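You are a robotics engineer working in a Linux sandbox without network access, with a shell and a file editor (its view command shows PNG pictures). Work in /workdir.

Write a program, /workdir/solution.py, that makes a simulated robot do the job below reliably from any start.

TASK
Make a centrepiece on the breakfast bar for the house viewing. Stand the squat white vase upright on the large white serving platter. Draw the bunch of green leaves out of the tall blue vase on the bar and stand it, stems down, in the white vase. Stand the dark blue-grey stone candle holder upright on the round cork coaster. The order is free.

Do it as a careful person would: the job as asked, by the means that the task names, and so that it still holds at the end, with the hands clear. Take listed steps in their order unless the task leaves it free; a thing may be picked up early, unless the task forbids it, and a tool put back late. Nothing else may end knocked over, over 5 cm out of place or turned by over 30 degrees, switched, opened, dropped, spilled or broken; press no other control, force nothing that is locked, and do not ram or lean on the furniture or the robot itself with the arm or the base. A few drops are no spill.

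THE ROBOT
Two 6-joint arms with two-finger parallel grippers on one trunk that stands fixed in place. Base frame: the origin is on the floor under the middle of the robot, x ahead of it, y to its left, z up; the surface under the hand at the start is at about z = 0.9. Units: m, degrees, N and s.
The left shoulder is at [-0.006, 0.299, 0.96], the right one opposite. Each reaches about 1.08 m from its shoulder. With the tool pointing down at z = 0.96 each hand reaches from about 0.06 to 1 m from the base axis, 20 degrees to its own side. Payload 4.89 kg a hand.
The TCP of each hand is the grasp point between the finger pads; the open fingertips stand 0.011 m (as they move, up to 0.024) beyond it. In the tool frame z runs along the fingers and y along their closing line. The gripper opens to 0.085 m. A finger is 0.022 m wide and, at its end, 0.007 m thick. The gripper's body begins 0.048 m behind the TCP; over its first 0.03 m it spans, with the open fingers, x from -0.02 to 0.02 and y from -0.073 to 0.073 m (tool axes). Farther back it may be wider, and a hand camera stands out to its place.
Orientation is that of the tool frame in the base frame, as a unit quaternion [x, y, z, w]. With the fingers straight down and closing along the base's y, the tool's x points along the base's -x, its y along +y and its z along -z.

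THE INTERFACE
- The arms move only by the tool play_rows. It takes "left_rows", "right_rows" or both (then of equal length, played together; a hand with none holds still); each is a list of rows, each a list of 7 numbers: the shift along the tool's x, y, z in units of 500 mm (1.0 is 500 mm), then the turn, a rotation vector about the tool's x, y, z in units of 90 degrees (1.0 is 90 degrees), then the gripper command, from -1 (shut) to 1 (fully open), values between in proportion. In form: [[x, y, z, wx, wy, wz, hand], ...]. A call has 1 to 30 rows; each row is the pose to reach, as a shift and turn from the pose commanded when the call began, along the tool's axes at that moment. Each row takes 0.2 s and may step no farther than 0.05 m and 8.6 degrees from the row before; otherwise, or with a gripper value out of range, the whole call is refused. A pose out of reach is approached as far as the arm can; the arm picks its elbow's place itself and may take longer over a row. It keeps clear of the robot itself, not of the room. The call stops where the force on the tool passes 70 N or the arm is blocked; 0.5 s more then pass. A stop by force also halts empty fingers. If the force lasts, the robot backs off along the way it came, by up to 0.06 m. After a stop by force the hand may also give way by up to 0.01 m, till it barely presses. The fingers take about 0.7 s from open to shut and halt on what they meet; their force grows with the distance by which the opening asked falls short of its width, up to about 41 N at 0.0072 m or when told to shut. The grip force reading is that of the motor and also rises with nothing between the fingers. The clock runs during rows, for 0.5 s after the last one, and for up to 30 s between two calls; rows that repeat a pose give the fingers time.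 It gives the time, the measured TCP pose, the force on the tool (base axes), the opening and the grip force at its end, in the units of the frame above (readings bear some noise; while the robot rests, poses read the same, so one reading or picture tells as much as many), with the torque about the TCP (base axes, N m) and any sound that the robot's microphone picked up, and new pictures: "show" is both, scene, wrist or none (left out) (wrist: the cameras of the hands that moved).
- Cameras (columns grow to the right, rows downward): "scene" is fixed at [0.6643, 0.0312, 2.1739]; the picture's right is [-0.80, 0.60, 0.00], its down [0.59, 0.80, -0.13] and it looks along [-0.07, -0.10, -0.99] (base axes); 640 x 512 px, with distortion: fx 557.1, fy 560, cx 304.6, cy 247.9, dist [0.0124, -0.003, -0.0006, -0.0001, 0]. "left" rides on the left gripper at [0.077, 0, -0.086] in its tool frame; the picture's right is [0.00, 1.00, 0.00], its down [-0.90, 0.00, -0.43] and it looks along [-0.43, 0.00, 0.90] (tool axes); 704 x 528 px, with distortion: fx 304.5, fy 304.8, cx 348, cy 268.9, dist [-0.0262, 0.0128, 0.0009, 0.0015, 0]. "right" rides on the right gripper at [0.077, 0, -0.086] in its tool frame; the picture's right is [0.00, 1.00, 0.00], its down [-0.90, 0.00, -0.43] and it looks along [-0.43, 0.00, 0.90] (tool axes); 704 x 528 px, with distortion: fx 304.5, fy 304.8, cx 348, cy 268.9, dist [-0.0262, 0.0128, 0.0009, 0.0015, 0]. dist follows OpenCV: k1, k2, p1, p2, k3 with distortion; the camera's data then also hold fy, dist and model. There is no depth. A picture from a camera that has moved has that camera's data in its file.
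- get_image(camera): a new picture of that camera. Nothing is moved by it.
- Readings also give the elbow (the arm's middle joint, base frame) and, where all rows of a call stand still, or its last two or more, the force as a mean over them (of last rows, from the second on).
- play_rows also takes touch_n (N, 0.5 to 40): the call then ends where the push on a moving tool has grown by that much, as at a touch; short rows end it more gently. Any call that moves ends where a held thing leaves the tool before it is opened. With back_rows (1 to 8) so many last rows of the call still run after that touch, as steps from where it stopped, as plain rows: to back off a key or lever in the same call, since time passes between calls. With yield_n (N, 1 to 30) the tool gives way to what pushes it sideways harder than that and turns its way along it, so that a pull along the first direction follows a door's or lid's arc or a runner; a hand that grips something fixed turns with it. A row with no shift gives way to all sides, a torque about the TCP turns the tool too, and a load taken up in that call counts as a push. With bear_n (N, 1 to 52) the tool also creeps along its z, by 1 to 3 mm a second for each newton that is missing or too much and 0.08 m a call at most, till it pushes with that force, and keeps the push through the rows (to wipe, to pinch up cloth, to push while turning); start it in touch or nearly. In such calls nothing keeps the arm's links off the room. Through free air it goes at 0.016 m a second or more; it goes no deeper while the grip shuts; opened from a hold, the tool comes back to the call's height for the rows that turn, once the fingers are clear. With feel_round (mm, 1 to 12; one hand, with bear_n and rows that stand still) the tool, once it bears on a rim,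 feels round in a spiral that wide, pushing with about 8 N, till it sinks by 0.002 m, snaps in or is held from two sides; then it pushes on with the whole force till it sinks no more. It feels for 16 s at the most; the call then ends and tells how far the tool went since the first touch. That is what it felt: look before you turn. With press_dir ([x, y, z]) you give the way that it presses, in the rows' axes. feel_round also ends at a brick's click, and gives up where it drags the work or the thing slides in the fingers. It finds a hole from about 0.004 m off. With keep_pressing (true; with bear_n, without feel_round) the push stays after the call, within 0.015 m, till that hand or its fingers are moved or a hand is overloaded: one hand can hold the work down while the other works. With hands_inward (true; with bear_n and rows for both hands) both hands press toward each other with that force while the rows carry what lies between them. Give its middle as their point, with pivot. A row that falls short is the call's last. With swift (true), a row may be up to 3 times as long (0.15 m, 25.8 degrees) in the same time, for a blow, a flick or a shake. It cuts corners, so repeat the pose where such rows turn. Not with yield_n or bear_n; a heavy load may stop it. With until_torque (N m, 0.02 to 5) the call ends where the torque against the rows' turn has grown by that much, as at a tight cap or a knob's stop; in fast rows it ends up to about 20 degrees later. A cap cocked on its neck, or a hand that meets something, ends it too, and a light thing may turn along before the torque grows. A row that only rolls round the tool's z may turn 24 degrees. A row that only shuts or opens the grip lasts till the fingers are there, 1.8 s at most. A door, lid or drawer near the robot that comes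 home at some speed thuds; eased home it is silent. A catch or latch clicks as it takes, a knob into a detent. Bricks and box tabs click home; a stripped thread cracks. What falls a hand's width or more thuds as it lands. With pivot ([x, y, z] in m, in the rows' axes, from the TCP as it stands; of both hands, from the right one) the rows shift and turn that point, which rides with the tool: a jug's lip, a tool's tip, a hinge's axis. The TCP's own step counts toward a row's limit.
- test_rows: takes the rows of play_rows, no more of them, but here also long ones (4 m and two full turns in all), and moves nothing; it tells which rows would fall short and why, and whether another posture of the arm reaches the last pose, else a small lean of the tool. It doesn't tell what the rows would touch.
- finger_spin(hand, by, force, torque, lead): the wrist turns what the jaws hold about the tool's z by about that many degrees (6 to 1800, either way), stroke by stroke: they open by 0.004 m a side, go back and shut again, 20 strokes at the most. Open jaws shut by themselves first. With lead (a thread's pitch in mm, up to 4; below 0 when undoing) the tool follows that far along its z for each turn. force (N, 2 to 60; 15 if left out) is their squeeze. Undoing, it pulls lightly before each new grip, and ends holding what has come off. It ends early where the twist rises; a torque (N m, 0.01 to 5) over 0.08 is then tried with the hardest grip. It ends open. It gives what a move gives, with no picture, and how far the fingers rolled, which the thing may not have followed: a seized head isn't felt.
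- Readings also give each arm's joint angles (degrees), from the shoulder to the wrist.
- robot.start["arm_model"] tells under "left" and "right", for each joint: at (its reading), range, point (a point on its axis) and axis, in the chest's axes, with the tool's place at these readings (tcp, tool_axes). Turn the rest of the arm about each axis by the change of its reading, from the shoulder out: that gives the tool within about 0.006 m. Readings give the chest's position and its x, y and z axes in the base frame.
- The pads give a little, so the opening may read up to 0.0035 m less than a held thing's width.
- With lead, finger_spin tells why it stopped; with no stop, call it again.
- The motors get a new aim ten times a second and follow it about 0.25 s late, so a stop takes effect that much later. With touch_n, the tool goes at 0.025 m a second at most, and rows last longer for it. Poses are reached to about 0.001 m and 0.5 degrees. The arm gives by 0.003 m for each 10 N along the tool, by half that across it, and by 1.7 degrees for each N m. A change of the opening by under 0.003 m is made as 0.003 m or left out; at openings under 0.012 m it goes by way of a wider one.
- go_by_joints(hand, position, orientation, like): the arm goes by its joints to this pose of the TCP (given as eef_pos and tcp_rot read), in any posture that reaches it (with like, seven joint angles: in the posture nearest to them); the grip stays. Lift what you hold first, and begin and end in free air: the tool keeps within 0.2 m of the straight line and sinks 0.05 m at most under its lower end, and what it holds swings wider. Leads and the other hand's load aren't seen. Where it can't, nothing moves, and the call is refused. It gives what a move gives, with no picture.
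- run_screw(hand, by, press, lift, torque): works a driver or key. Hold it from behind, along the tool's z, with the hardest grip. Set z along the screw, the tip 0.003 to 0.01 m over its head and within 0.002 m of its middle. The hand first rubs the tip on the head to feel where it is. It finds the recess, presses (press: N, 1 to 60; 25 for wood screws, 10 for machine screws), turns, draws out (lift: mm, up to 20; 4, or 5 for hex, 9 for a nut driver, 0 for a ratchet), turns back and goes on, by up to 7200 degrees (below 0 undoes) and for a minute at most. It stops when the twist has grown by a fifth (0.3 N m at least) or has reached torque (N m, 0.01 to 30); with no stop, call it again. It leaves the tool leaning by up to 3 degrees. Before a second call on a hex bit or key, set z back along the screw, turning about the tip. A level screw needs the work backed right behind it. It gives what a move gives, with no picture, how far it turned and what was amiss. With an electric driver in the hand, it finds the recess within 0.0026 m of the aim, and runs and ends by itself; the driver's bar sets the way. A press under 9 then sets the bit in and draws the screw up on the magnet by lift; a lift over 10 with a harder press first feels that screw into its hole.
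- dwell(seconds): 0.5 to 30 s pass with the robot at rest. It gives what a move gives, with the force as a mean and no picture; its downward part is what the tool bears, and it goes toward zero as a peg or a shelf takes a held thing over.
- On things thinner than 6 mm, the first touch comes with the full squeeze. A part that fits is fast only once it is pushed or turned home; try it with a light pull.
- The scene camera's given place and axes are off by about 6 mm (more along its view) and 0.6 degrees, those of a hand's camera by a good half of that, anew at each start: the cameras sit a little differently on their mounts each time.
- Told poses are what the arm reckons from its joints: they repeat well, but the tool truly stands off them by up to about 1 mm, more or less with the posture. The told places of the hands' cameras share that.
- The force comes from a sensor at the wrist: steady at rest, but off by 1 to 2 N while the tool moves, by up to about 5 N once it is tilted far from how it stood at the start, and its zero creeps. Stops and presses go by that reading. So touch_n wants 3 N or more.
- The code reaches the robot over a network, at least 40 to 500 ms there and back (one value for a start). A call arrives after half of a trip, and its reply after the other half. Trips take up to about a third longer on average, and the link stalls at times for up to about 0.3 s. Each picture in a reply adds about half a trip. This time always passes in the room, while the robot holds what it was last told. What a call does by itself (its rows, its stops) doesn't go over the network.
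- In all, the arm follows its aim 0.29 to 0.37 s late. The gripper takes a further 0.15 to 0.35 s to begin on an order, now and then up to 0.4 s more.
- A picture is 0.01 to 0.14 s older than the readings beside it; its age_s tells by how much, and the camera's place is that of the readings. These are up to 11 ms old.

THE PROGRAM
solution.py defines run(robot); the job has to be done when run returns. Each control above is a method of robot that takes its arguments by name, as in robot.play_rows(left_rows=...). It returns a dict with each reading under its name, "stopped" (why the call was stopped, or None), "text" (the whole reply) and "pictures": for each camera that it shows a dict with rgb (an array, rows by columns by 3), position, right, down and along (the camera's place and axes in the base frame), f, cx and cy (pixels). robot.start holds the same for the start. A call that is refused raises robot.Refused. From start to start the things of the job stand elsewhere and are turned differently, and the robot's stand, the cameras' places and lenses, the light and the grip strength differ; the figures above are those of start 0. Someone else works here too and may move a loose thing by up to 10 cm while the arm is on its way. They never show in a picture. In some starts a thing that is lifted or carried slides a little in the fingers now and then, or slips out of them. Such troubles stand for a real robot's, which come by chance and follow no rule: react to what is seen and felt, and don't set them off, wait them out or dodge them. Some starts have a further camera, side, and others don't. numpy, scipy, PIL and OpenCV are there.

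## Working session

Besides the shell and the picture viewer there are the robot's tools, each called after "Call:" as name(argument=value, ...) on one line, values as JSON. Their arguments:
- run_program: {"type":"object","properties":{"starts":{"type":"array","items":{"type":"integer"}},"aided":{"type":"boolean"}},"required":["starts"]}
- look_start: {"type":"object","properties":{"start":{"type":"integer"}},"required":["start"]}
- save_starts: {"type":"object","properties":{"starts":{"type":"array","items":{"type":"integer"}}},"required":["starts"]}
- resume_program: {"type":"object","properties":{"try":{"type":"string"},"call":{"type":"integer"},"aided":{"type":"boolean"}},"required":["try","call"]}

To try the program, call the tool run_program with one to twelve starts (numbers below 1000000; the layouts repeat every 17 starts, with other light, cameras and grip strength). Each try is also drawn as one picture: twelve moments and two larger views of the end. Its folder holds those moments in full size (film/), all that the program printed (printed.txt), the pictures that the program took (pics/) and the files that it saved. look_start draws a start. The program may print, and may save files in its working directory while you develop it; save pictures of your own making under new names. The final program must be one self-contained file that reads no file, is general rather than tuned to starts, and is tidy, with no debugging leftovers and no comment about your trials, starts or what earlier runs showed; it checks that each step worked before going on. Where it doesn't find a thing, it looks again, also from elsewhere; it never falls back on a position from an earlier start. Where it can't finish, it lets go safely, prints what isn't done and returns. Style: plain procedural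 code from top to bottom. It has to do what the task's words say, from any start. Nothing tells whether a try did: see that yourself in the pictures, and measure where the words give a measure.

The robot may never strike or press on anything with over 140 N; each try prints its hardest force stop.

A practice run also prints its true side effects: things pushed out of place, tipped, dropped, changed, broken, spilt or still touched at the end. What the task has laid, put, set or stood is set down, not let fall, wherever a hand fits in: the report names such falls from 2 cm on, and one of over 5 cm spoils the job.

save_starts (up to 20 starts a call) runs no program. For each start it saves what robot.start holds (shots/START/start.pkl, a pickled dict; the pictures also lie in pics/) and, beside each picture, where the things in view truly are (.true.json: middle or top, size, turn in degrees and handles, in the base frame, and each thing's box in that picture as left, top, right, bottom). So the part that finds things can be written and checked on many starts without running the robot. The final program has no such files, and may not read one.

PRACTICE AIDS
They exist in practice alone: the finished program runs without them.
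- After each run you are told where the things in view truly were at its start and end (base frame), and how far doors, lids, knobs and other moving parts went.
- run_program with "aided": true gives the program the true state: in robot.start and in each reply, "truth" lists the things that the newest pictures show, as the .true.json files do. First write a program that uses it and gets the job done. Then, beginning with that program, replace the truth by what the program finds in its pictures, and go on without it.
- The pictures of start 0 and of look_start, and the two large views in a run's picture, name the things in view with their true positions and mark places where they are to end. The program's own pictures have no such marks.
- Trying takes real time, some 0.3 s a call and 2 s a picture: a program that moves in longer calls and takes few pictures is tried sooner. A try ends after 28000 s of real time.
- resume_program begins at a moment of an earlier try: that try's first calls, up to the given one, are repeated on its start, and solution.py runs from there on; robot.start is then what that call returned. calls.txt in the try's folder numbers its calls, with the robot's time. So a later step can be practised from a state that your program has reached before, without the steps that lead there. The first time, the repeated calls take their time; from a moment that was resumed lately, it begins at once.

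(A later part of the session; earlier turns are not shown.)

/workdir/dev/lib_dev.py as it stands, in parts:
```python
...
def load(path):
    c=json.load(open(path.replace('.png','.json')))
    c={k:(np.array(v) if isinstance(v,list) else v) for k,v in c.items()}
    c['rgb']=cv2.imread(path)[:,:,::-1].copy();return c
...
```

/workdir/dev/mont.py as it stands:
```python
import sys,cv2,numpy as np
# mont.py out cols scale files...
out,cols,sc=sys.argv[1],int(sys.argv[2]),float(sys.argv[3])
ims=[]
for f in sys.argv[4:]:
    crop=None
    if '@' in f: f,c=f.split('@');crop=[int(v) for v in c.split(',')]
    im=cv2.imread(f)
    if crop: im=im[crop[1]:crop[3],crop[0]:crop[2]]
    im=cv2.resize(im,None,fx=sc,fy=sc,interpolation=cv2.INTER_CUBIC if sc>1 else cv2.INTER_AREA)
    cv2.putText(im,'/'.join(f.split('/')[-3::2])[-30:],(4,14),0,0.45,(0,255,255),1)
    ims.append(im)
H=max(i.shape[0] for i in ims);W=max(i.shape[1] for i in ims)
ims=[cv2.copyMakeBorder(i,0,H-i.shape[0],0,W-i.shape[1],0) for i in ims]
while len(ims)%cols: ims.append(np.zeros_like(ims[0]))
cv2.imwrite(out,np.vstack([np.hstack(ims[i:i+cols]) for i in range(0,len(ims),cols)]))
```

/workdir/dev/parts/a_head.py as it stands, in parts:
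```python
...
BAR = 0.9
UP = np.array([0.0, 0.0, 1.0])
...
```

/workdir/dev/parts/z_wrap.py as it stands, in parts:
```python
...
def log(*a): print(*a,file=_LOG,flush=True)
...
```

Call:
run_program(starts=[18,19,20,22,24,25,26,27,29,31,14,15], aided=true)

```text
start 18: the program crashed; ended at 72 s after 36 calls; force stops 0; side effects: none; picture: runs/007_start18/film.png
truly, at the start (base frame, m): stone candle holder middle [0.684, -0.272, 0.962], turned -68.0 degrees; coaster middle [0.392, 0.504, 0.903], turned 117.0 degrees; squat vase middle [0.65, -0.015, 0.988], turned -15.0 degrees; serving platter middle [0.377, 0.021, 0.912], turned -65.0 degrees; leaf bunch middle [0.75, -0.32, 1.092], turned -90.0 degrees
truly, at the end (base frame, m): stone candle holder middle [0.392, 0.504, 0.968], turned 12.0 degrees; coaster middle [0.392, 0.504, 0.903], turned 117.0 degrees; squat vase middle [0.377, 0.021, 0.993], turned -15.0 degrees; serving platter middle [0.377, 0.021, 0.912], turned -65.0 degrees; leaf bunch middle [0.75, -0.32, 1.092], turned -90.0 degrees; white vase top [0.377, 0.021, 0.911], turned -15.0 degrees
Traceback (most recent call last):
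  File "solution.py", line 375, in run
    _run(_Proxy(robot))
    ~~~~^^^^^^^^^^^^^^^
  File "solution.py", line 323, in run
    change_posture('right',True)
    ~~~~~~~~~~~~~~^^^^^^^^^^^^^^
  File "solution.py", line 233, in change_posture
    state["now"] = state["robot"].go_by_joints(hand=hand, position=place.tolist(), like=np.insert(q, 2, 0).tolist(),
                   ~~~~~~~~~~~~~~~~~~~~~~~~~~~^^^^^^^^^^^^^^^^^^^^^^^^^^^^^^^^^^^^^^^^^^^^^^^^^^^^^^^^^^^^^^^^^^^^^^
  File "solution.py", line 362, in f
    try: r=getattr(s.r,name)(**k)
           ~~~~~~~~~~~~~~~~~^^^^^
Refused: it found no way there; nothing moved

start 19: the program crashed; ended at 42 s after 21 calls; force stops 0; side effects: candle holder is still touched; picture: runs/007_start19/film.png
truly, at the start (base frame, m): stone candle holder middle [0.734, -0.272, 0.962], turned -68.0 degrees; coaster middle [0.555, 0.416, 0.903], turned 24.0 degrees; squat vase middle [0.771, -0.095, 0.988], turned -40.0 degrees; serving platter middle [0.49, -0.07, 0.912], turned -156.0 degrees; leaf bunch middle [0.8, -0.32, 1.092], turned -90.0 degrees; white vase top [0.771, -0.095, 0.906], turned -40.0 degrees
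truly, at the end (base frame, m): stone candle holder middle [0.556, 0.41, 0.998], turned -21.0 degrees; coaster middle [0.555, 0.416, 0.903], turned 24.0 degrees; squat vase middle [0.771, -0.095, 0.988], turned -40.0 degrees; serving platter middle [0.49, -0.07, 0.912], turned -156.0 degrees; leaf bunch middle [0.8, -0.321, 1.092], turned -91.0 degrees; white vase top [0.771, -0.095, 0.906], turned -40.0 degrees; tealight middle [0.61, 0.29, 0.908], turned -90.0 degrees; teaspoon middle [0.665, 0.56, 0.907], turned -82.0 degrees; mug middle [0.77, 0.38, 0.947], turned -120.0 degrees; mug middle [0.78, 0.52, 0.947], turned -70.0 degrees; sugar bowl lid middle [0.73, 0.67, 0.976], turned -90.0 degrees; sugar bowl middle [0.73, 0.67, 0.932], turned -90.0 degrees; kettle switch middle [0.834, 0.732, 0.938], turned to 0.0 degrees (shut 0.0, open 14.0); teapot lid middle [0.986, 0.503, 1.029], turned 70.0 degrees; teapot middle [0.985, 0.5, 0.959], turned 70.0 degrees
truly, parts that move: kettle switch turns from 0 (shut) to 14 (open) degrees: 0 at the start, 0 to 0 on the way, 0 at the end
Traceback (most recent call last):
  File "solution.py", line 295, in carry
    move(hand,[raised(g,0.012),out_of(g)],step=0.015,show='wrist')
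    ~~~~^^^^^^^^^^^^^^^^^^^^^^^^^^^^^^^^^^^^^^^^^^^^^^^^^^^^^^^^^^
  File "solution.py", line 206, in move
    raise Trouble(f"the {hand} hand was stopped: {stopped}")
<run_path>.Trouble: the right hand was stopped: stopped in row 6 (right hand): the held thing left the tool; the commanded pose is now the measured one

During handling of the above exception, another exception occurred:

Traceback (most recent call last):
  File "solution.py", line 375, in run
    _run(_Proxy(robot))
    ~~~~^^^^^^^^^^^^^^^
  File "solution.py", line 318, in run
    if pl and min(pl[2][3],pl[3][3])>0.015: carry('holder','coaster');carry('vase','platter')
                                            ~~~~~^^^^^^^^^^^^^^^^^^^^
  File "solution.py", line 302, in carry
    log('SLIP',t);set_grip(hand,1,1);move(hand,[back(raised(pose(hand),0.05),0.08)],show='wrist');return carry(name,target)
                                                                                                         ~~~~~^^^^^^^^^^^^^
  File "solution.py", line 296, in carry
    move(hand,route[1:],step=0.025,turn=5,show='wrist')
    ~~~~^^^^^^^^^^^^^^^^^^^^^^^^^^^^^^^^^^^^^^^^^^^^^^^
  File "solution.py", line 204, in move
    stopped = play(hand, poses, **options)
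  File "solution.py", line 196, in play
    state["now"] = state["robot"].play_rows(**{hand + "_rows": rows.tolist()}, **options)
                   ~~~~~~~~~~~~~~~~~~~~~~~~^^^^^^^^^^^^^^^^^^^^^^^^^^^^^^^^^^^^^^^^^^^^^^
  File "solution.py", line 370, in f
    s.note(r)
    ~~~~~~^^^
  File "solution.py", line 357, in note
    v=(t['centre'],t['yaw'],t['tilt'])
                   ~^^^^^^^
KeyError: 'yaw'

start 20: the program crashed; ended at 27 s after 11 calls; force stops 0; side effects: tealight was pushed out of place; coaster was pushed out of place; candle holder is still touched; picture: runs/007_start20/film.png
truly, at the start (base frame, m): stone candle holder middle [0.684, -0.272, 0.962], turned -68.0 degrees; coaster middle [0.501, 0.495, 0.903], turned 59.0 degrees; squat vase middle [0.857, -0.018, 0.988], turned -173.0 degrees; serving platter middle [0.433, -0.018, 0.912], turned -100.0 degrees; leaf bunch middle [0.75, -0.32, 1.092], turned -90.0 degrees; white vase top [0.857, -0.018, 0.906], turned -173.0 degrees
truly, at the end (base frame, m): stone candle holder middle [0.516, 0.472, 0.962], turned 5.0 degrees; coaster middle [0.472, 0.582, 0.903], turned 48.0 degrees; squat vase middle [0.857, -0.018, 0.988], turned -173.0 degrees; serving platter middle [0.433, -0.018, 0.912], turned -100.0 degrees; leaf bunch middle [0.75, -0.32, 1.092], turned -90.0 degrees; white vase top [0.857, -0.018, 0.906], turned -173.0 degrees; tealight middle [0.487, 0.514, 0.908], turned -46.0 degrees; teaspoon middle [0.615, 0.56, 0.907], turned -82.0 degrees; mug middle [0.73, 0.52, 0.947], turned -70.0 degrees; mug middle [0.72, 0.38, 0.947], turned -120.0 degrees; sugar bowl lid middle [0.68, 0.67, 0.976], turned -90.0 degrees; sugar bowl middle [0.68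, 0.67, 0.932], turned -90.0 degrees; kettle switch middle [0.784, 0.732, 0.938], turned to 0.0 degrees (shut 0.0, open 14.0); teapot lid middle [0.936, 0.503, 1.029], turned 70.0 degrees; teapot middle [0.935, 0.5, 0.959], turned 70.0 degrees
truly, parts that move: kettle switch turns from 0 (shut) to 14 (open) degrees: 0 at the start, 0 to 0 on the way, 0 at the end
Traceback (most recent call last):
  File "solution.py", line 375, in run
    _run(_Proxy(robot))
    ~~~~^^^^^^^^^^^^^^^
  File "solution.py", line 318, in run
    if pl and min(pl[2][3],pl[3][3])>0.015: carry('holder','coaster');carry('vase','platter')
                                            ~~~~~^^^^^^^^^^^^^^^^^^^^
  File "solution.py", line 296, in carry
    move(hand,route[1:],step=0.025,turn=5,show='wrist')
    ~~~~^^^^^^^^^^^^^^^^^^^^^^^^^^^^^^^^^^^^^^^^^^^^^^^
  File "solution.py", line 204, in move
    stopped = play(hand, poses, **options)
  File "solution.py", line 196, in play
    state["now"] = state["robot"].play_rows(**{hand + "_rows": rows.tolist()}, **options)
                   ~~~~~~~~~~~~~~~~~~~~~~~~^^^^^^^^^^^^^^^^^^^^^^^^^^^^^^^^^^^^^^^^^^^^^^
  File "solution.py", line 370, in f
    s.note(r)
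    ~~~~~~^^^
  File "solution.py", line 357, in note
    v=(t['centre'],t['yaw'],t['tilt'])
                   ~^^^^^^^
KeyError: 'yaw'

start 22: the program crashed; ended at 82 s after 40 calls; force stops 0; side effects: none; picture: runs/007_start22/film.png
truly, at the start (base frame, m): stone candle holder middle [0.684, -0.222, 0.962], turned -68.0 degrees; coaster middle [0.374, 0.41, 0.903], turned 97.0 degrees; squat vase middle [0.735, -0.028, 0.988], turned 19.0 degrees; serving platter middle [0.451, -0.007, 0.912], turned 73.0 degrees; leaf bunch middle [0.75, -0.27, 1.092], turned -90.0 degrees
truly, at the end (base frame, m): stone candle holder middle [0.374, 0.41, 0.968], turned -12.0 degrees; coaster middle [0.373, 0.41, 0.903], turned 97.0 degrees; squat vase middle [0.454, -0.006, 0.993], turned 22.0 degrees; serving platter middle [0.451, -0.007, 0.912], turned 73.0 degrees; leaf bunch middle [0.75, -0.27, 1.092], turned -90.0 degrees
Traceback (most recent call last):
  File "solution.py", line 375, in run
    _run(_Proxy(robot))
    ~~~~^^^^^^^^^^^^^^^
  File "solution.py", line 323, in run
    change_posture('right',True)
    ~~~~~~~~~~~~~~^^^^^^^^^^^^^^
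  File "solution.py", line 233, in change_posture
    state["now"] = state["robot"].go_by_joints(hand=hand, position=place.tolist(), like=np.insert(q, 2, 0).tolist(),
                   ~~~~~~~~~~~~~~~~~~~~~~~~~~~^^^^^^^^^^^^^^^^^^^^^^^^^^^^^^^^^^^^^^^^^^^^^^^^^^^^^^^^^^^^^^^^^^^^^^
  File "solution.py", line 362, in f
    try: r=getattr(s.r,name)(**k)
           ~~~~~~~~~~~~~~~~~^^^^^
Refused: it found no way there; nothing moved

start 24: the program crashed; ended at 28 s after 12 calls; force stops 0; side effects: candle holder is still touched; picture: runs/007_start24/film.png
truly, at the start (base frame, m): stone candle holder middle [0.684, -0.222, 0.962], turned -68.0 degrees; coaster middle [0.444, 0.603, 0.903], turned -116.0 degrees; squat vase middle [0.849, -0.033, 0.988], turned 58.0 degrees; serving platter middle [0.497, 0.078, 0.912], turned 90.0 degrees; leaf bunch middle [0.75, -0.27, 1.092], turned -90.0 degrees
truly, at the end (base frame, m): stone candle holder middle [0.441, 0.603, 0.999], turned 113.0 degrees; coaster middle [0.444, 0.603, 0.903], turned -116.0 degrees; squat vase middle [0.849, -0.033, 0.988], turned 58.0 degrees; serving platter middle [0.497, 0.078, 0.912], turned 90.0 degrees; leaf bunch middle [0.75, -0.27, 1.092], turned -90.0 degrees; teaspoon middle [0.615, 0.61, 0.907], turned -82.0 degrees; sugar bowl lid middle [0.68, 0.72, 0.976], turned -90.0 degrees; sugar bowl middle [0.68, 0.72, 0.932], turned -90.0 degrees; mug middle [0.73, 0.57, 0.947], turned -70.0 degrees; tealight middle [0.56, 0.34, 0.908], turned -90.0 degrees; mug middle [0.72, 0.43, 0.947], turned -120.0 degrees; kettle switch middle [0.784, 0.782, 0.938], turned to 0.0 degrees (shut 0.0, open 14.0); slice of bread middle [0.604, 0.949, 0.913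]; side plate middle [0.605, 0.95, 0.91], turned -90.0 degrees
truly, parts that move: kettle switch turns from 0 (shut) to 14 (open) degrees: 0 at the start, 0 to 0 on the way, 0 at the end
Traceback (most recent call last):
  File "solution.py", line 375, in run
    _run(_Proxy(robot))
    ~~~~^^^^^^^^^^^^^^^
  File "solution.py", line 318, in run
    if pl and min(pl[2][3],pl[3][3])>0.015: carry('holder','coaster');carry('vase','platter')
                                            ~~~~~^^^^^^^^^^^^^^^^^^^^
  File "solution.py", line 296, in carry
    move(hand,route[1:],step=0.025,turn=5,show='wrist')
    ~~~~^^^^^^^^^^^^^^^^^^^^^^^^^^^^^^^^^^^^^^^^^^^^^^^
  File "solution.py", line 204, in move
    stopped = play(hand, poses, **options)
  File "solution.py", line 196, in play
    state["now"] = state["robot"].play_rows(**{hand + "_rows": rows.tolist()}, **options)
                   ~~~~~~~~~~~~~~~~~~~~~~~~^^^^^^^^^^^^^^^^^^^^^^^^^^^^^^^^^^^^^^^^^^^^^^
  File "solution.py", line 370, in f
    s.note(r)
    ~~~~~~^^^
  File "solution.py", line 357, in note
    v=(t['centre'],t['yaw'],t['tilt'])
                   ~^^^^^^^
KeyError: 'yaw'

start 25: the program crashed; ended at 59 s after 27 calls; force stops 0; side effects: candle holder is still touched; picture: runs/007_start25/film.png
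truly, at the start (base frame, m): stone candle holder middle [0.684, -0.222, 0.962], turned -68.0 degrees; coaster middle [0.462, 0.624, 0.903], turned 106.0 degrees; squat vase middle [0.768, -0.14, 0.988], turned -90.0 degrees; serving platter middle [0.708, 0.152, 0.912], turned -171.0 degrees; leaf bunch middle [0.75, -0.27, 1.092], turned -90.0 degrees; white vase top [0.768, -0.14, 0.906], turned -90.0 degrees
truly, at the end (base frame, m): stone candle holder middle [0.488, 0.51, 0.998], turned 44.0 degrees; coaster middle [0.462, 0.624, 0.903], turned 106.0 degrees; squat vase middle [0.708, 0.152, 0.993], turned -90.0 degrees; serving platter middle [0.708, 0.152, 0.912], turned -171.0 degrees; leaf bunch middle [0.75, -0.27, 1.092], turned -90.0 degrees; white vase top [0.708, 0.152, 0.911], turned -90.0 degrees; teaspoon middle [0.615, 0.61, 0.907], turned -82.0 degrees; tealight middle [0.56, 0.34, 0.908], turned -90.0 degrees; mug middle [0.72, 0.43, 0.947], turned -120.0 degrees; mug middle [0.73, 0.57, 0.947], turned -70.0 degrees; sugar bowl lid middle [0.68, 0.72, 0.976], turned -90.0 degrees; sugar bowl middle [0.68, 0.72, 0.932], turned -90.0 degrees; kettle switch middle [0.783, 0.783, 0.938], turned to 0.0 degrees (shut 0.0, open 14.0)
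truly, parts that move: kettle switch turns from 0 (shut) to 14 (open) degrees: 0 at the start, 0 to 0 on the way, 0 at the end
Traceback (most recent call last):
  File "solution.py", line 375, in run
    _run(_Proxy(robot))
    ~~~~^^^^^^^^^^^^^^^
  File "solution.py", line 321, in run
    if plan('holder','coaster'): carry('holder','coaster')
                                 ~~~~~^^^^^^^^^^^^^^^^^^^^
  File "solution.py", line 296, in carry
    move(hand,route[1:],step=0.025,turn=5,show='wrist')
    ~~~~^^^^^^^^^^^^^^^^^^^^^^^^^^^^^^^^^^^^^^^^^^^^^^^
  File "solution.py", line 204, in move
    stopped = play(hand, poses, **options)
  File "solution.py", line 196, in play
    state["now"] = state["robot"].play_rows(**{hand + "_rows": rows.tolist()}, **options)
                   ~~~~~~~~~~~~~~~~~~~~~~~~^^^^^^^^^^^^^^^^^^^^^^^^^^^^^^^^^^^^^^^^^^^^^^
  File "solution.py", line 370, in f
    s.note(r)
    ~~~~~~^^^
  File "solution.py", line 357, in note
    v=(t['centre'],t['yaw'],t['tilt'])
                   ~^^^^^^^
KeyError: 'yaw'

start 26: the program crashed; ended at 58 s after 35 calls; force stops 0; side effects: none; picture: runs/007_start26/film.png
truly, at the start (base frame, m): stone candle holder middle [0.734, -0.272, 0.962], turned -68.0 degrees; coaster middle [0.631, 0.188, 0.903], turned 18.0 degrees; squat vase middle [0.766, -0.033, 0.988], turned 18.0 degrees; serving platter middle [0.413, 0.126, 0.912], turned 89.0 degrees; leaf bunch middle [0.8, -0.32, 1.092], turned -90.0 degrees
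truly, at the end (base frame, m): stone candle holder middle [0.632, 0.189, 0.968], turned -88.0 degrees; coaster middle [0.631, 0.188, 0.903], turned 18.0 degrees; squat vase middle [0.414, 0.127, 0.993], turned 18.0 degrees; serving platter middle [0.413, 0.126, 0.912], turned 89.0 degrees; leaf bunch middle [0.8, -0.32, 1.092], turned -90.0 degrees
Traceback (most recent call last):
  File "solution.py", line 375, in run
    _run(_Proxy(robot))
    ~~~~^^^^^^^^^^^^^^^
  File "solution.py", line 323, in run
    change_posture('right',True)
    ~~~~~~~~~~~~~~^^^^^^^^^^^^^^
  File "solution.py", line 233, in change_posture
    state["now"] = state["robot"].go_by_joints(hand=hand, position=place.tolist(), like=np.insert(q, 2, 0).tolist(),
                   ~~~~~~~~~~~~~~~~~~~~~~~~~~~^^^^^^^^^^^^^^^^^^^^^^^^^^^^^^^^^^^^^^^^^^^^^^^^^^^^^^^^^^^^^^^^^^^^^^
  File "solution.py", line 362, in f
    try: r=getattr(s.r,name)(**k)
           ~~~~~~~~~~~~~~~~~^^^^^
Refused: it found no way there; nothing moved

start 27: the program crashed; ended at 26 s after 12 calls; force stops 0; side effects: candle holder is still touched; picture: runs/007_start27/film.png
truly, at the start (base frame, m): stone candle holder middle [0.684, -0.222, 0.962], turned -68.0 degrees; coaster middle [0.45, 0.553, 0.903], turned 64.0 degrees; squat vase middle [0.658, 0.044, 0.988], turned -99.0 degrees; serving platter middle [0.375, 0.146, 0.912], turned -100.0 degrees; leaf bunch middle [0.75, -0.27, 1.092], turned -90.0 degrees; white vase top [0.658, 0.044, 0.906], turned -99.0 degrees
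truly, at the end (base frame, m): stone candle holder middle [0.456, 0.563, 0.989], turned 25.0 degrees; coaster middle [0.45, 0.553, 0.903], turned 64.0 degrees; squat vase middle [0.658, 0.044, 0.988], turned -99.0 degrees; serving platter middle [0.375, 0.146, 0.912], turned -100.0 degrees; leaf bunch middle [0.75, -0.27, 1.092], turned -90.0 degrees; white vase top [0.658, 0.044, 0.906], turned -99.0 degrees; teaspoon middle [0.615, 0.61, 0.907], turned -82.0 degrees; tealight middle [0.56, 0.34, 0.908], turned -90.0 degrees; sugar bowl lid middle [0.68, 0.72, 0.976], turned -90.0 degrees; mug middle [0.73, 0.57, 0.947], turned -70.0 degrees; sugar bowl middle [0.68, 0.72, 0.932], turned -90.0 degrees; mug middle [0.72, 0.43, 0.947], turned -120.0 degrees; kettle switch middle [0.784, 0.782, 0.938], turned to 0.0 degrees (shut 0.0, open 14.0); slice of bread middle [0.604, 0.949, 0.913]; side plate middle [0.605, 0.95, 0.91], turned -90.0 degrees
truly, parts that move: kettle switch turns from 0 (shut) to 14 (open) degrees: 0 at the start, 0 to 0 on the way, 0 at the end
Traceback (most recent call last):
  File "solution.py", line 375, in run
    _run(_Proxy(robot))
    ~~~~^^^^^^^^^^^^^^^
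  File "solution.py", line 318, in run
    if pl and min(pl[2][3],pl[3][3])>0.015: carry('holder','coaster');carry('vase','platter')
                                            ~~~~~^^^^^^^^^^^^^^^^^^^^
  File "solution.py", line 296, in carry
    move(hand,route[1:],step=0.025,turn=5,show='wrist')
    ~~~~^^^^^^^^^^^^^^^^^^^^^^^^^^^^^^^^^^^^^^^^^^^^^^^
  File "solution.py", line 204, in move
    stopped = play(hand, poses, **options)
  File "solution.py", line 196, in play
    state["now"] = state["robot"].play_rows(**{hand + "_rows": rows.tolist()}, **options)
                   ~~~~~~~~~~~~~~~~~~~~~~~~^^^^^^^^^^^^^^^^^^^^^^^^^^^^^^^^^^^^^^^^^^^^^^
  File "solution.py", line 370, in f
    s.note(r)
    ~~~~~~^^^
  File "solution.py", line 357, in note
    v=(t['centre'],t['yaw'],t['tilt'])
                   ~^^^^^^^
KeyError: 'yaw'

start 29: the program crashed; ended at 57 s after 28 calls; force stops 0; side effects: candle holder is still touched; picture: runs/007_start29/film.png
truly, at the start (base frame, m): stone candle holder middle [0.684, -0.322, 0.962], turned -68.0 degrees; coaster middle [0.443, 0.483, 0.903], turned -94.0 degrees; squat vase middle [0.768, -0.24, 0.988], turned -90.0 degrees; serving platter middle [0.59, 0.022, 0.912], turned 71.0 degrees; leaf bunch middle [0.75, -0.37, 1.092], turned -90.0 degrees; tealight middle [0.56, 0.24, 0.908], turned -90.0 degrees
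truly, at the end (base frame, m): stone candle holder middle [0.442, 0.483, 1.0], turned 32.0 degrees; coaster middle [0.443, 0.483, 0.903], turned -94.0 degrees; squat vase middle [0.589, 0.023, 0.993], turned -60.0 degrees; serving platter middle [0.59, 0.022, 0.912], turned 71.0 degrees; leaf bunch middle [0.75, -0.37, 1.092], turned -90.0 degrees; white vase top [0.589, 0.023, 0.911], turned -60.0 degrees; teaspoon middle [0.615, 0.51, 0.907], turned -82.0 degrees; sugar bowl lid middle [0.68, 0.62, 0.976], turned -90.0 degrees; sugar bowl middle [0.68, 0.62, 0.932], turned -90.0 degrees; tealight middle [0.56, 0.24, 0.908], turned -90.0 degrees; mug middle [0.73, 0.47, 0.947], turned -70.0 degrees; mug middle [0.72, 0.33, 0.947], turned -120.0 degrees; kettle switch middle [0.784, 0.682, 0.938], turned to 0.0 degrees (shut 0.0, open 14.0); slice of bread middle [0.604, 0.849, 0.913]; side plate middle [0.605, 0.85, 0.91], turned -90.0 degrees
truly, parts that move: kettle switch turns from 0 (shut) to 14 (open) degrees: 0 at the start, 0 to 0 on the way, 0 at the end
Traceback (most recent call last):
  File "solution.py", line 375, in run
    _run(_Proxy(robot))
    ~~~~^^^^^^^^^^^^^^^
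  File "solution.py", line 321, in run
    if plan('holder','coaster'): carry('holder','coaster')
                                 ~~~~~^^^^^^^^^^^^^^^^^^^^
  File "solution.py", line 296, in carry
    move(hand,route[1:],step=0.025,turn=5,show='wrist')
    ~~~~^^^^^^^^^^^^^^^^^^^^^^^^^^^^^^^^^^^^^^^^^^^^^^^
  File "solution.py", line 204, in move
    stopped = play(hand, poses, **options)
  File "solution.py", line 196, in play
    state["now"] = state["robot"].play_rows(**{hand + "_rows": rows.tolist()}, **options)
                   ~~~~~~~~~~~~~~~~~~~~~~~~^^^^^^^^^^^^^^^^^^^^^^^^^^^^^^^^^^^^^^^^^^^^^^
  File "solution.py", line 370, in f
    s.note(r)
    ~~~~~~^^^
  File "solution.py", line 357, in note
    v=(t['centre'],t['yaw'],t['tilt'])
                   ~^^^^^^^
KeyError: 'yaw'

start 31: the program crashed; ended at 32 s after 16 calls; force stops 0; side effects: candle holder is still touched; picture: runs/007_start31/film.png
truly, at the start (base frame, m): stone candle holder middle [0.734, -0.272, 0.962], turned -68.0 degrees; coaster middle [0.519, 0.559, 0.903], turned 57.0 degrees; squat vase middle [0.937, -0.103, 0.988], turned -113.0 degrees; serving platter middle [0.427, 0.043, 0.912], turned 113.0 degrees; leaf bunch middle [0.8, -0.32, 1.092], turned -90.0 degrees; white vase top [0.937, -0.103, 0.906], turned -113.0 degrees
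truly, at the end (base frame, m): stone candle holder middle [0.536, 0.468, 0.993], turned 5.0 degrees; coaster middle [0.519, 0.559, 0.903], turned 57.0 degrees; squat vase middle [0.937, -0.103, 0.988], turned -113.0 degrees; serving platter middle [0.427, 0.043, 0.912], turned 113.0 degrees; leaf bunch middle [0.8, -0.32, 1.092], turned -90.0 degrees; white vase top [0.937, -0.103, 0.906], turned -113.0 degrees; teaspoon middle [0.665, 0.56, 0.907], turned -82.0 degrees; tealight middle [0.61, 0.29, 0.908], turned -90.0 degrees; mug middle [0.78, 0.52, 0.947], turned -70.0 degrees; mug middle [0.77, 0.38, 0.947], turned -120.0 degrees; sugar bowl lid middle [0.73, 0.67, 0.976], turned -90.0 degrees; sugar bowl middle [0.73, 0.67, 0.932], turned -90.0 degrees; kettle switch middle [0.834, 0.732, 0.938], turned to 0.0 degrees (shut 0.0, open 14.0)
truly, parts that move: kettle switch turns from 0 (shut) to 14 (open) degrees: 0 at the start, 0 to 0 on the way, 0 at the end
Traceback (most recent call last):
  File "solution.py", line 375, in run
    _run(_Proxy(robot))
    ~~~~^^^^^^^^^^^^^^^
  File "solution.py", line 318, in run
    if pl and min(pl[2][3],pl[3][3])>0.015: carry('holder','coaster');carry('vase','platter')
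                                            ~~~~~^^^^^^^^^^^^^^^^^^^^
  File "solution.py", line 290, in carry
    log('MOVED');state['robot'].dwell(seconds=4);return carry(name,target)
                                                        ~~~~~^^^^^^^^^^^^^
  File "solution.py", line 296, in carry
    move(hand,route[1:],step=0.025,turn=5,show='wrist')
    ~~~~^^^^^^^^^^^^^^^^^^^^^^^^^^^^^^^^^^^^^^^^^^^^^^^
  File "solution.py", line 204, in move
    stopped = play(hand, poses, **options)
  File "solution.py", line 196, in play
    state["now"] = state["robot"].play_rows(**{hand + "_rows": rows.tolist()}, **options)
                   ~~~~~~~~~~~~~~~~~~~~~~~~^^^^^^^^^^^^^^^^^^^^^^^^^^^^^^^^^^^^^^^^^^^^^^
  File "solution.py", line 370, in f
    s.note(r)
    ~~~~~~^^^
  File "solution.py", line 357, in note
    v=(t['centre'],t['yaw'],t['tilt'])
                   ~^^^^^^^
KeyError: 'yaw'

start 14: the program crashed; ended at 46 s after 27 calls; force stops 0; side effects: candle holder is still touched; picture: runs/007_start14/film.png
truly, at the start (base frame, m): stone candle holder middle [0.734, -0.272, 0.962], turned -68.0 degrees; coaster middle [0.519, 0.559, 0.903], turned 57.0 degrees; squat vase middle [0.937, -0.103, 0.988], turned -113.0 degrees; serving platter middle [0.427, 0.043, 0.912], turned 113.0 degrees; leaf bunch middle [0.8, -0.32, 1.092], turned -90.0 degrees; white vase top [0.937, -0.103, 0.906], turned -113.0 degrees
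truly, at the end (base frame, m): stone candle holder middle [0.532, 0.492, 0.997], turned 3.0 degrees; coaster middle [0.519, 0.559, 0.903], turned 57.0 degrees; squat vase middle [0.937, -0.103, 0.988], turned -113.0 degrees; serving platter middle [0.427, 0.043, 0.912], turned 113.0 degrees; leaf bunch middle [0.8, -0.32, 1.092], turned -90.0 degrees; white vase top [0.937, -0.103, 0.906], turned -113.0 degrees; teaspoon middle [0.665, 0.56, 0.907], turned -82.0 degrees; tealight middle [0.61, 0.29, 0.908], turned -90.0 degrees; mug middle [0.78, 0.52, 0.947], turned -70.0 degrees; sugar bowl lid middle [0.73, 0.67, 0.976], turned -90.0 degrees; mug middle [0.77, 0.38, 0.947], turned -120.0 degrees; sugar bowl middle [0.73, 0.67, 0.932], turned -90.0 degrees; kettle switch middle [0.834, 0.732, 0.938], turned to 0.0 degrees (shut 0.0, open 14.0); slice of bread middle [0.654, 0.899, 0.913]; side plate middle [0.655, 0.9, 0.91], turned -90.0 degrees
truly, parts that move: kettle switch turns from 0 (shut) to 14 (open) degrees: 0 at the start, 0 to 0 on the way, 0 at the end
Traceback (most recent call last):
  File "solution.py", line 296, in carry
    move(hand,route[1:],step=0.025,turn=5,show='wrist')
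    ~~~~^^^^^^^^^^^^^^^^^^^^^^^^^^^^^^^^^^^^^^^^^^^^^^^
  File "solution.py", line 206, in move
    raise Trouble(f"the {hand} hand was stopped: {stopped}")
<run_path>.Trouble: the left hand was stopped: stopped in row 1 (left hand): the held thing left the tool; the commanded pose is now the measured one

During handling of the above exception, another exception occurred:

Traceback (most recent call last):
  File "solution.py", line 375, in run
    _run(_Proxy(robot))
    ~~~~^^^^^^^^^^^^^^^
  File "solution.py", line 318, in run
    if pl and min(pl[2][3],pl[3][3])>0.015: carry('holder','coaster');carry('vase','platter')
                                            ~~~~~^^^^^^^^^^^^^^^^^^^^
  File "solution.py", line 290, in carry
    log('MOVED');state['robot'].dwell(seconds=4);return carry(name,target)
                                                        ~~~~~^^^^^^^^^^^^^
  File "solution.py", line 302, in carry
    log('SLIP',t);set_grip(hand,1,1);move(hand,[back(raised(pose(hand),0.05),0.08)],show='wrist');return carry(name,target)
                                                                                                         ~~~~~^^^^^^^^^^^^^
  File "solution.py", line 296, in carry
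    move(hand,route[1:],step=0.025,turn=5,show='wrist')
    ~~~~^^^^^^^^^^^^^^^^^^^^^^^^^^^^^^^^^^^^^^^^^^^^^^^
  File "solution.py", line 204, in move
    stopped = play(hand, poses, **options)
  File "solution.py", line 196, in play
    state["now"] = state["robot"].play_rows(**{hand + "_rows": rows.tolist()}, **options)
                   ~~~~~~~~~~~~~~~~~~~~~~~~^^^^^^^^^^^^^^^^^^^^^^^^^^^^^^^^^^^^^^^^^^^^^^
  File "solution.py", line 370, in f
    s.note(r)
    ~~~~~~^^^
  File "solution.py", line 357, in note
    v=(t['centre'],t['yaw'],t['tilt'])
                   ~^^^^^^^
KeyError: 'yaw'

start 15: the program crashed; ended at 67 s after 36 calls; force stops 0; side effects: none; picture: runs/007_start15/film.png
truly, at the start (base frame, m): stone candle holder middle [0.684, -0.272, 0.962], turned -68.0 degrees; coaster middle [0.43, 0.452, 0.903], turned 18.0 degrees; squat vase middle [0.954, -0.115, 0.988], turned 133.0 degrees; serving platter middle [0.438, -0.044, 0.912], turned -157.0 degrees; leaf bunch middle [0.75, -0.32, 1.092], turned -90.0 degrees
truly, at the end (base frame, m): stone candle holder middle [0.43, 0.451, 0.968], turned -8.0 degrees; coaster middle [0.43, 0.452, 0.903], turned 18.0 degrees; squat vase middle [0.438, -0.044, 0.993], turned 164.0 degrees; serving platter middle [0.438, -0.044, 0.912], turned -157.0 degrees; leaf bunch middle [0.75, -0.32, 1.092], turned -90.0 degrees; white vase top [0.438, -0.044, 0.911], turned 164.0 degrees
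Traceback (most recent call last):
  File "solution.py", line 375, in run
    _run(_Proxy(robot))
    ~~~~^^^^^^^^^^^^^^^
  File "solution.py", line 323, in run
    change_posture('right',True)
    ~~~~~~~~~~~~~~^^^^^^^^^^^^^^
  File "solution.py", line 233, in change_posture
    state["now"] = state["robot"].go_by_joints(hand=hand, position=place.tolist(), like=np.insert(q, 2, 0).tolist(),
                   ~~~~~~~~~~~~~~~~~~~~~~~~~~~^^^^^^^^^^^^^^^^^^^^^^^^^^^^^^^^^^^^^^^^^^^^^^^^^^^^^^^^^^^^^^^^^^^^^^
  File "solution.py", line 362, in f
    try: r=getattr(s.r,name)(**k)
           ~~~~~~~~~~~~~~~~~^^^^^
Refused: it found no way there; nothing moved
```

```bash
cd /workdir && for d in $(ls -d runs/007*); do echo $d; grep -E 'plan|MOVED|TROUBLE|leant|left the tool|thud|sound|NOHOL' $d/log.txt | grep -v SLIP | sed 's/; the commanded.*//' | cut -c1-170; done
```

```text
runs/007_start14
plan holder left 37 -30 0.035 80 0.036 [0.6  0.16 1.03]
MOVED
plan holder left 45 10 0.04 90 0.047 [0.6  0.17 1.03]
16 25.1 play left 30 [0.6714, -0.2254, 1.0381] F [-1.9, -1.2, -2.1] w 0.0 24.6 wrist  stopped in row 1 (left hand): the held thing left the tool
plan holder left 45 10 0.047 90 0.047 [0.59 0.17 1.03]
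runs/007_start15
plan holder right 37 -30 0.035 30 0.042 [0.54 0.1  1.03]
plan vase right 30 -30 0.008 0 0.039 [ 0.67 -0.07  1.1 ]
runs/007_start18
plan holder right 37 -30 0.035 50 0.066 [ 0.57 -0.25  1.03]
plan vase left 45 -120 0.088 -120 0.105 [0.53 0.02 1.1 ]
runs/007_start19
plan holder right 37 -30 0.035 20 0.062 [ 0.64 -0.2   1.03]
10 17.2 play right 7 [0.697, -0.2504, 1.0318] F [-1.6, 3.5, 4.6] w 0.0 33.3 wrist  stopped in row 6 (right hand): the held thing left the tool
plan holder right 37 -30 0.03 20 0.062 [ 0.65 -0.2   1.03]
runs/007_start20
plan holder right 37 -30 0.035 50 0.053 [0.57 0.12 1.03]
runs/007_start22
plan holder right 37 -30 0.035 40 0.067 [0.46 0.16 1.03]
MOVED
plan holder right 45 -30 0.058 30 0.054 [0.43 0.16 1.03]
plan vase left 45 -100 0.087 -100 0.105 [0.6  0.01 1.1 ]
runs/007_start24
plan holder left 37 -20 0.028 160 0.044 [ 0.54 -0.05  1.03]
runs/007_start25
plan vase left 30 -30 0.034 -30 0.101 [0.72 0.02 1.1 ]
plan holder left 37 -30 0.035 100 0.033 [0.55 0.21 1.03]
runs/007_start26
plan holder left 37 -40 0.035 -60 0.08 [ 0.59 -0.03  1.03]
plan vase right 45 0 0.093 0 0.043 [0.56 0.05 1.1 ]
runs/007_start27
plan holder right 30 -30 0.035 70 0.041 [0.4  0.18 1.03]
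runs/007_start29
plan vase left 30 -30 0.034 0 0.062 [ 0.66 -0.1   1.1 ]
plan holder right 37 -40 0.035 60 0.069 [ 0.44 -0.01  1.03]
runs/007_start31
plan holder left 37 -30 0.035 80 0.036 [0.6  0.16 1.03]
MOVED
plan holder left 45 10 0.052 90 0.047 [0.58 0.16 1.03]
```

```bash
cd /workdir
for s in 19 20 24 25 27 29 31 14 18 22 26 15; do echo "== $s"; grep -E 'play|true stone|true squat' runs/007_start$s/log.txt | awk '/play/{l=$0; held=($0 ~ /w 0.0[3-7]/)} /true/{ if(held) print substr(l,1,95), "->", $2, $(NF-1), $NF}' | sed 's/play //; s/wrist.*->/->/' | tail -5 | cut -c1-130; done | head -70
```

```text
== 19
9 15.1 right 2 [0.7342, -0.2723, 0.9973] F [2.6, 0.9, -0.4] w 0.0668 42.0    -> stone 0 0.9
20 34.3 right 7 [0.6957, -0.2531, 1.0324] F [2.8, 0.2, -7.2] w 0.066 42.3 -> stone 0 0.935
21 41.4 right 30 [0.5556, 0.4097, 1.0325] F [2.9, -1.6, -7.4] w 0.066 42.2 -> stone 0 0.936
== 20
10 19.2 right 7 [0.6409, -0.2473, 1.0333] F [3.2, -0.8, 2.7] w 0.0608 34.1 -> stone 0 0.9
11 26.2 right 30 [0.5074, 0.464, 1.0347] F [0.2, -3.8, 3.8] w 0.0601 32.7 -> stone 1 0.9
== 24
10 17.0 left 7 [0.6376, -0.2055, 1.0318] F [-0.4, -1.5, -6.5] w 0.0655 41.2 -> stone 1 0.934
11 23.7 left 30 [0.4992, 0.2201, 1.033] F [1.3, 0.1, -7.7] w 0.0655 41.3 -> stone 1 0.936
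12 27.9 left 17 [0.4416, 0.603, 1.033] F [1.1, 0.3, -6.8] w 0.0655 41.5 -> stone 1 0.936
== 25
13 23.7 left 2 [0.7074, 0.1519, 1.0856] F [-2.8, 1.7, -4.6] w 0.0549 35.3 -> squat 0 0.925
14 26.0 left 6 [0.7078, 0.1519, 1.0652] F [-2.4, 2.2, -2.9] w 0.0549 36.1  touch stopped i -> squat 0 0.905
25 49.0 left 2 [0.6844, -0.2211, 0.9969] F [-2.8, 1.5, 0.2] w 0.0669 35.7    -> stone 0 0.9
26 51.5 left 7 [0.6405, -0.1974, 1.032] F [-2.1, 1.6, -6.2] w 0.0669 36.1 -> stone 0 0.935
27 58.6 left 30 [0.4871, 0.5093, 1.0328] F [0.6, 0.3, -7.9] w 0.0669 36.2 -> stone 0 0.935
== 27
9 14.4 right 2 [0.6837, -0.2218, 0.997] F [0.5, -0.5, 0.0] w 0.0668 33.6    -> stone 0 0.9
10 16.6 right 7 [0.6403, -0.1972, 1.0317] F [1.3, -0.8, -6.3] w 0.0668 33.9 -> stone 0 0.934
11 23.4 right 30 [0.4385, 0.4553, 1.0297] F [0.0, -1.2, -6.5] w 0.0655 30.2 -> stone 3 0.926
12 25.4 right 6 [0.4532, 0.5541, 1.0297] F [-0.3, -0.4, -6.3] w 0.0655 29.4 -> stone 5 0.923
== 29
13 22.4 left 2 [0.5902, 0.0223, 1.0866] F [1.0, -2.8, -4.7] w 0.0548 37.4 -> squat 0 0.926
14 24.5 left 6 [0.5899, 0.0223, 1.0655] F [1.7, -2.2, -2.9] w 0.0548 36.9  touch stopped i -> squat 0 0.905
26 47.4 right 7 [0.6459, -0.2901, 1.0317] F [-2.1, 1.0, -8.2] w 0.0672 37.6 -> stone 0 0.934
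27 54.3 right 30 [0.4415, 0.3711, 1.0356] F [-1.1, 0.0, -4.2] w 0.0672 37.9 -> stone 0 0.938
28 56.5 right 6 [0.4427, 0.4832, 1.0356] F [-0.9, -0.1, -4.3] w 0.0672 37.5 -> stone 0 0.938
== 31
15 24.6 left 7 [0.646, -0.2481, 1.0319] F [2.9, 0.0, -3.6] w 0.0652 43.9 -> stone 0 0.935
16 31.4 left 30 [0.5368, 0.467, 1.0307] F [2.1, -2.4, -3.8] w 0.0652 43.3 -> stone 2 0.93
== 14
26 39.6 left 7 [0.6674, -0.2239, 1.0313] F [-1.6, -1.0, -8.0] w 0.0667 32.3 -> stone 0 0.934
27 46.3 left 30 [0.5316, 0.4919, 1.0333] F [0.3, -0.8, -9.2] w 0.0665 31.1 -> stone 0 0.935
== 18
15 29.4 right 6 [0.3914, 0.5039, 1.0032] F [-0.7, 1.9, -1.6] w 0.0669 28.3  touch stopped  -> stone 0 0.906
27 55.0 left 7 [0.6756, 0.0288, 1.0944] F [-2.6, 0.5, -4.9] w 0.0543 28.0 -> squat 0 0.934
28 58.7 left 14 [0.3765, 0.0217, 1.095] F [-2.6, 0.4, -4.8] w 0.0543 27.3 -> squat 0 0.934
30 60.3 left 2 [0.377, 0.021, 1.0864] F [-2.1, 0.8, -4.9] w 0.0543 27.2 -> squat 0 0.926
31 62.4 left 6 [0.3773, 0.0208, 1.0655] F [-1.8, 0.9, -3.8] w 0.0543 27.5  touch stopped i -> squat 0 0.905
== 22
19 37.1 right 6 [0.374, 0.4101, 1.0043] F [1.6, -1.4, 0.1] w 0.0659 26.7  touch stopped in -> stone 0 0.906
31 63.7 left 7 [0.7447, 0.0207, 1.0942] F [0.5, -0.6, -4.2] w 0.0554 28.7 -> squat 0 0.934
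32 67.6 left 14 [0.4503, -0.0056, 1.0969] F [1.1, -0.1, -4.1] w 0.055 28.6 -> squat 1 0.934
34 69.6 left 2 [0.4513, -0.0071, 1.0859] F [0.3, -0.6, -3.7] w 0.055 28.9 -> squat 1 0.922
35 71.7 left 6 [0.4512, -0.0064, 1.0679] F [0.7, -1.6, -1.9] w 0.055 28.8  touch stopped i -> squat 1 0.904
== 26
14 23.1 left 6 [0.6309, 0.1882, 1.0033] F [-0.8, 1.7, -5.1] w 0.0675 21.0  touch stopped i -> stone 0 0.906
26 42.8 right 7 [0.7166, -0.0329, 1.0945] F [0.8, 0.3, -4.3] w 0.0552 20.9 -> squat 1 0.934
27 46.7 right 16 [0.4124, 0.1252, 1.0962] F [0.5, 0.1, -4.0] w 0.0552 21.0 -> squat 0 0.936
29 47.9 right 2 [0.4129, 0.1255, 1.0856] F [0.8, 0.4, -3.6] w 0.0552 20.9 -> squat 0 0.925
30 49.7 right 6 [0.4132, 0.1265, 1.0653] F [0.7, 0.2, -2.1] w 0.0552 20.7  touch stopped i -> squat 0 0.905
== 15
15 27.0 right 6 [0.4293, 0.4521, 1.0028] F [1.0, -0.7, -2.1] w 0.0667 26.7  touch stopped  -> stone 0 0.906
27 50.6 right 7 [0.9107, -0.0899, 1.095] F [1.6, -0.4, -4.4] w 0.0548 27.7 -> squat 0 0.935
28 55.6 right 21 [0.4378, -0.0437, 1.0959] F [0.5, -0.5, -4.5] w 0.0548 26.5 -> squat 0 0.936
30 57.0 right 2 [0.4376, -0.0445, 1.0868] F [0.6, -0.1, -3.4] w 0.0548 27.1 -> squat 1 0.926
31 59.0 right 6 [0.4386, -0.0442, 1.0651] F [0.6, -0.2, -3.3] w 0.0548 26.2  touch stopped -> squat 0 0.905
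```

```bash
cd /workdir
cat > dev/parts/d_see.py <<'E'

# ---------------------------------------------------------------- seeing

def project(picture, points):
    """Pixels of points; those behind the camera land outside the picture."""
    local = (points - picture["position"]) @ np.array([picture["right"], picture["down"], picture["along"]]).T
    x, y = np.moveaxis(np.clip(local[..., :2] / np.maximum(local[..., 2:], 1e-3), -2, 2), -1, 0)
    k1, k2, p1, p2, k3 = picture.get("dist", np.zeros(5))
    r = x * x + y * y
    gain = 1 + r * (k1 + r * (k2 + r * k3))
    return np.stack([picture["cx"] + picture["f"] * (x * gain + 2 * p1 * x * y + p2 * (r + 2 * x * x)),
                     picture["cy"] + picture.get("fy", picture["f"]) * (y * gain + p1 * (r + 2 * y * y) + 2 * p2 * x * y)], -1)


def sample(image, pixels):
    grid = np.atleast_3d(pixels.T).T.astype(np.float32)
    return cv2.remap(image, grid, None, cv2.INTER_LINEAR, borderMode=cv2.BORDER_REPLICATE)


def in_frame(picture, pixels):
    return ((pixels > 3) & (pixels < np.array(picture["rgb"].shape[1::-1]) - 4)).all(-1)


def tones(rgb):
    """Brightness, warmth and greenness of each pixel, as logarithms, so that light and colour cast only shift them."""
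    r, g, b = np.moveaxis(np.log(cv2.GaussianBlur(rgb.astype(np.float32), (0, 0), 1.0) + 10), -1, 0)
    return np.stack([(r + g + b) / 3, r - b, g - (r + b) / 2], -1)


def grid(low, high, step):
    xs, ys = np.meshgrid(np.arange(low[0], high[0] + 1e-9, step), np.arange(low[1], high[1] + 1e-9, step))
    return np.column_stack([xs.ravel(), ys.ravel(), np.zeros(xs.size)])
E
cat > dev/load.py <<'E'
import pickle,json,glob,sys,time
def parts(*ns): return ''.join(open(f'/workdir/dev/parts/{n}.py').read() for n in ns)
NAMES={'vase':'squat vase','holder':'stone candle holder','platter':'serving platter','coaster':'coaster','bunch':'leaf bunch','tall':'tall vase'}
def shot(s):
    import numpy as np
    d=pickle.load(open(f'/workdir/shots/{s}/start.pkl','rb'));T={}
    for t in json.load(open(f'/workdir/shots/{s}/pics/000_scene.true.json'))['things']:
        for k,n in NAMES.items():
            if t['name']==n: T[k]=np.array(t['centre'][:2]+[t['foot_top_z'][0]])
    T['tall']=T['bunch']+[0.008,-0.011,-0.006]
    return d,T
E
cat > dev/t4.py <<'E'
from load import *
exec(parts('a_head','b_plan','d_see'))
np.set_printoptions(precision=2,suppress=True,linewidth=200)
acc={}
for s in range(17):
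    d,T=shot(s)
    for c,p in d['pictures'].items():
        t=tones(p['rgb']);px=project(p,grid((0.3,-0.4),(0.65,0.3),0.01)+BAR*UP);px=px[in_frame(p,px)]
        ref=np.median(sample(t,px)[0],0)
        acc.setdefault((c,'ref'),[]).append(ref)
        if c!='scene': 
            px=project(p,T['platter']+grid((-0.08,-0.08),(0.08,0.08),0.01)+0.01*UP)
            if in_frame(p,px).mean()>0.8: acc.setdefault((c,'platter'),[]).append(np.median(sample(t,px[in_frame(p,px)])[0],0)-ref)
            continue
        for k,h,r in [('platter',0.01,0.08),('coaster',0.006,0.02),('holder',0.08,0.012),('vase',0.06,0.03),('bunch',0.28,0.04)]:
            px=project(p,T[k]+grid((-r,-r),(r,r),r/5)+h*UP)
            acc.setdefault((c,k),[]).append(np.median(sample(t,px)[0],0)-ref)
for k,v in acc.items():
    v=np.array(v);print(k,np.median(v,0),'min',v.min(0),'max',v.max(0))
ims=[]
for s in (1,7,11,16):
    d,T=shot(s);p=d['pictures']['scene'];t=tones(p['rgb']);px=project(p,grid((0.3,-0.4),(0.65,0.3),0.01)+BAR*UP);px=px[in_frame(p,px)]
    t=t-np.median(sample(t,px)[0],0)
    ims.append(np.vstack([np.clip(128+t[...,1]*170,0,255),np.clip(128+t[...,2]*900,0,255)]))
cv2.imwrite('dev/m.png',cv2.resize(np.hstack(ims).astype(np.uint8),None,fx=0.6,fy=0.6,interpolation=cv2.INTER_AREA))
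E
python3 dev/t4.py
```

```text
('scene', 'ref') [4.58 0.43 0.07] min [4.44 0.17 0.06] max [4.99 0.68 0.1 ]
('scene', 'platter') [ 0.56 -0.39 -0.03] min [ 0.3  -0.5  -0.06] max [ 0.84 -0.09 -0.02]
('scene', 'coaster') [ 0.38 -0.    0.03] min [ 0.15 -0.06  0.02] max [0.53 0.27 0.04]
('scene', 'holder') [-0.44 -0.52 -0.08] min [-0.8  -0.61 -0.09] max [-0.01 -0.25 -0.06]
('scene', 'vase') [ 0.58 -0.43 -0.03] min [ 0.26 -0.51 -0.05] max [ 0.8  -0.13 -0.02]
('scene', 'bunch') [-0.41 -0.33  0.09] min [-0.8  -0.39  0.08] max [-0.17 -0.03  0.11]
('right', 'ref') [4.8  0.45 0.08] min [4.63 0.36 0.07] max [4.89 0.56 0.09]
('right', 'platter') [ 0.53 -0.4  -0.05] min [-0.58 -0.47 -0.08] max [ 0.71 -0.29 -0.04]
('left', 'ref') [4.69 0.44 0.08] min [4.51 0.32 0.07] max [4.87 0.58 0.1 ]
('left', 'platter') [ 0.54 -0.39 -0.04] min [ 0.41 -0.51 -0.08] max [ 0.8  -0.28 -0.04]
```

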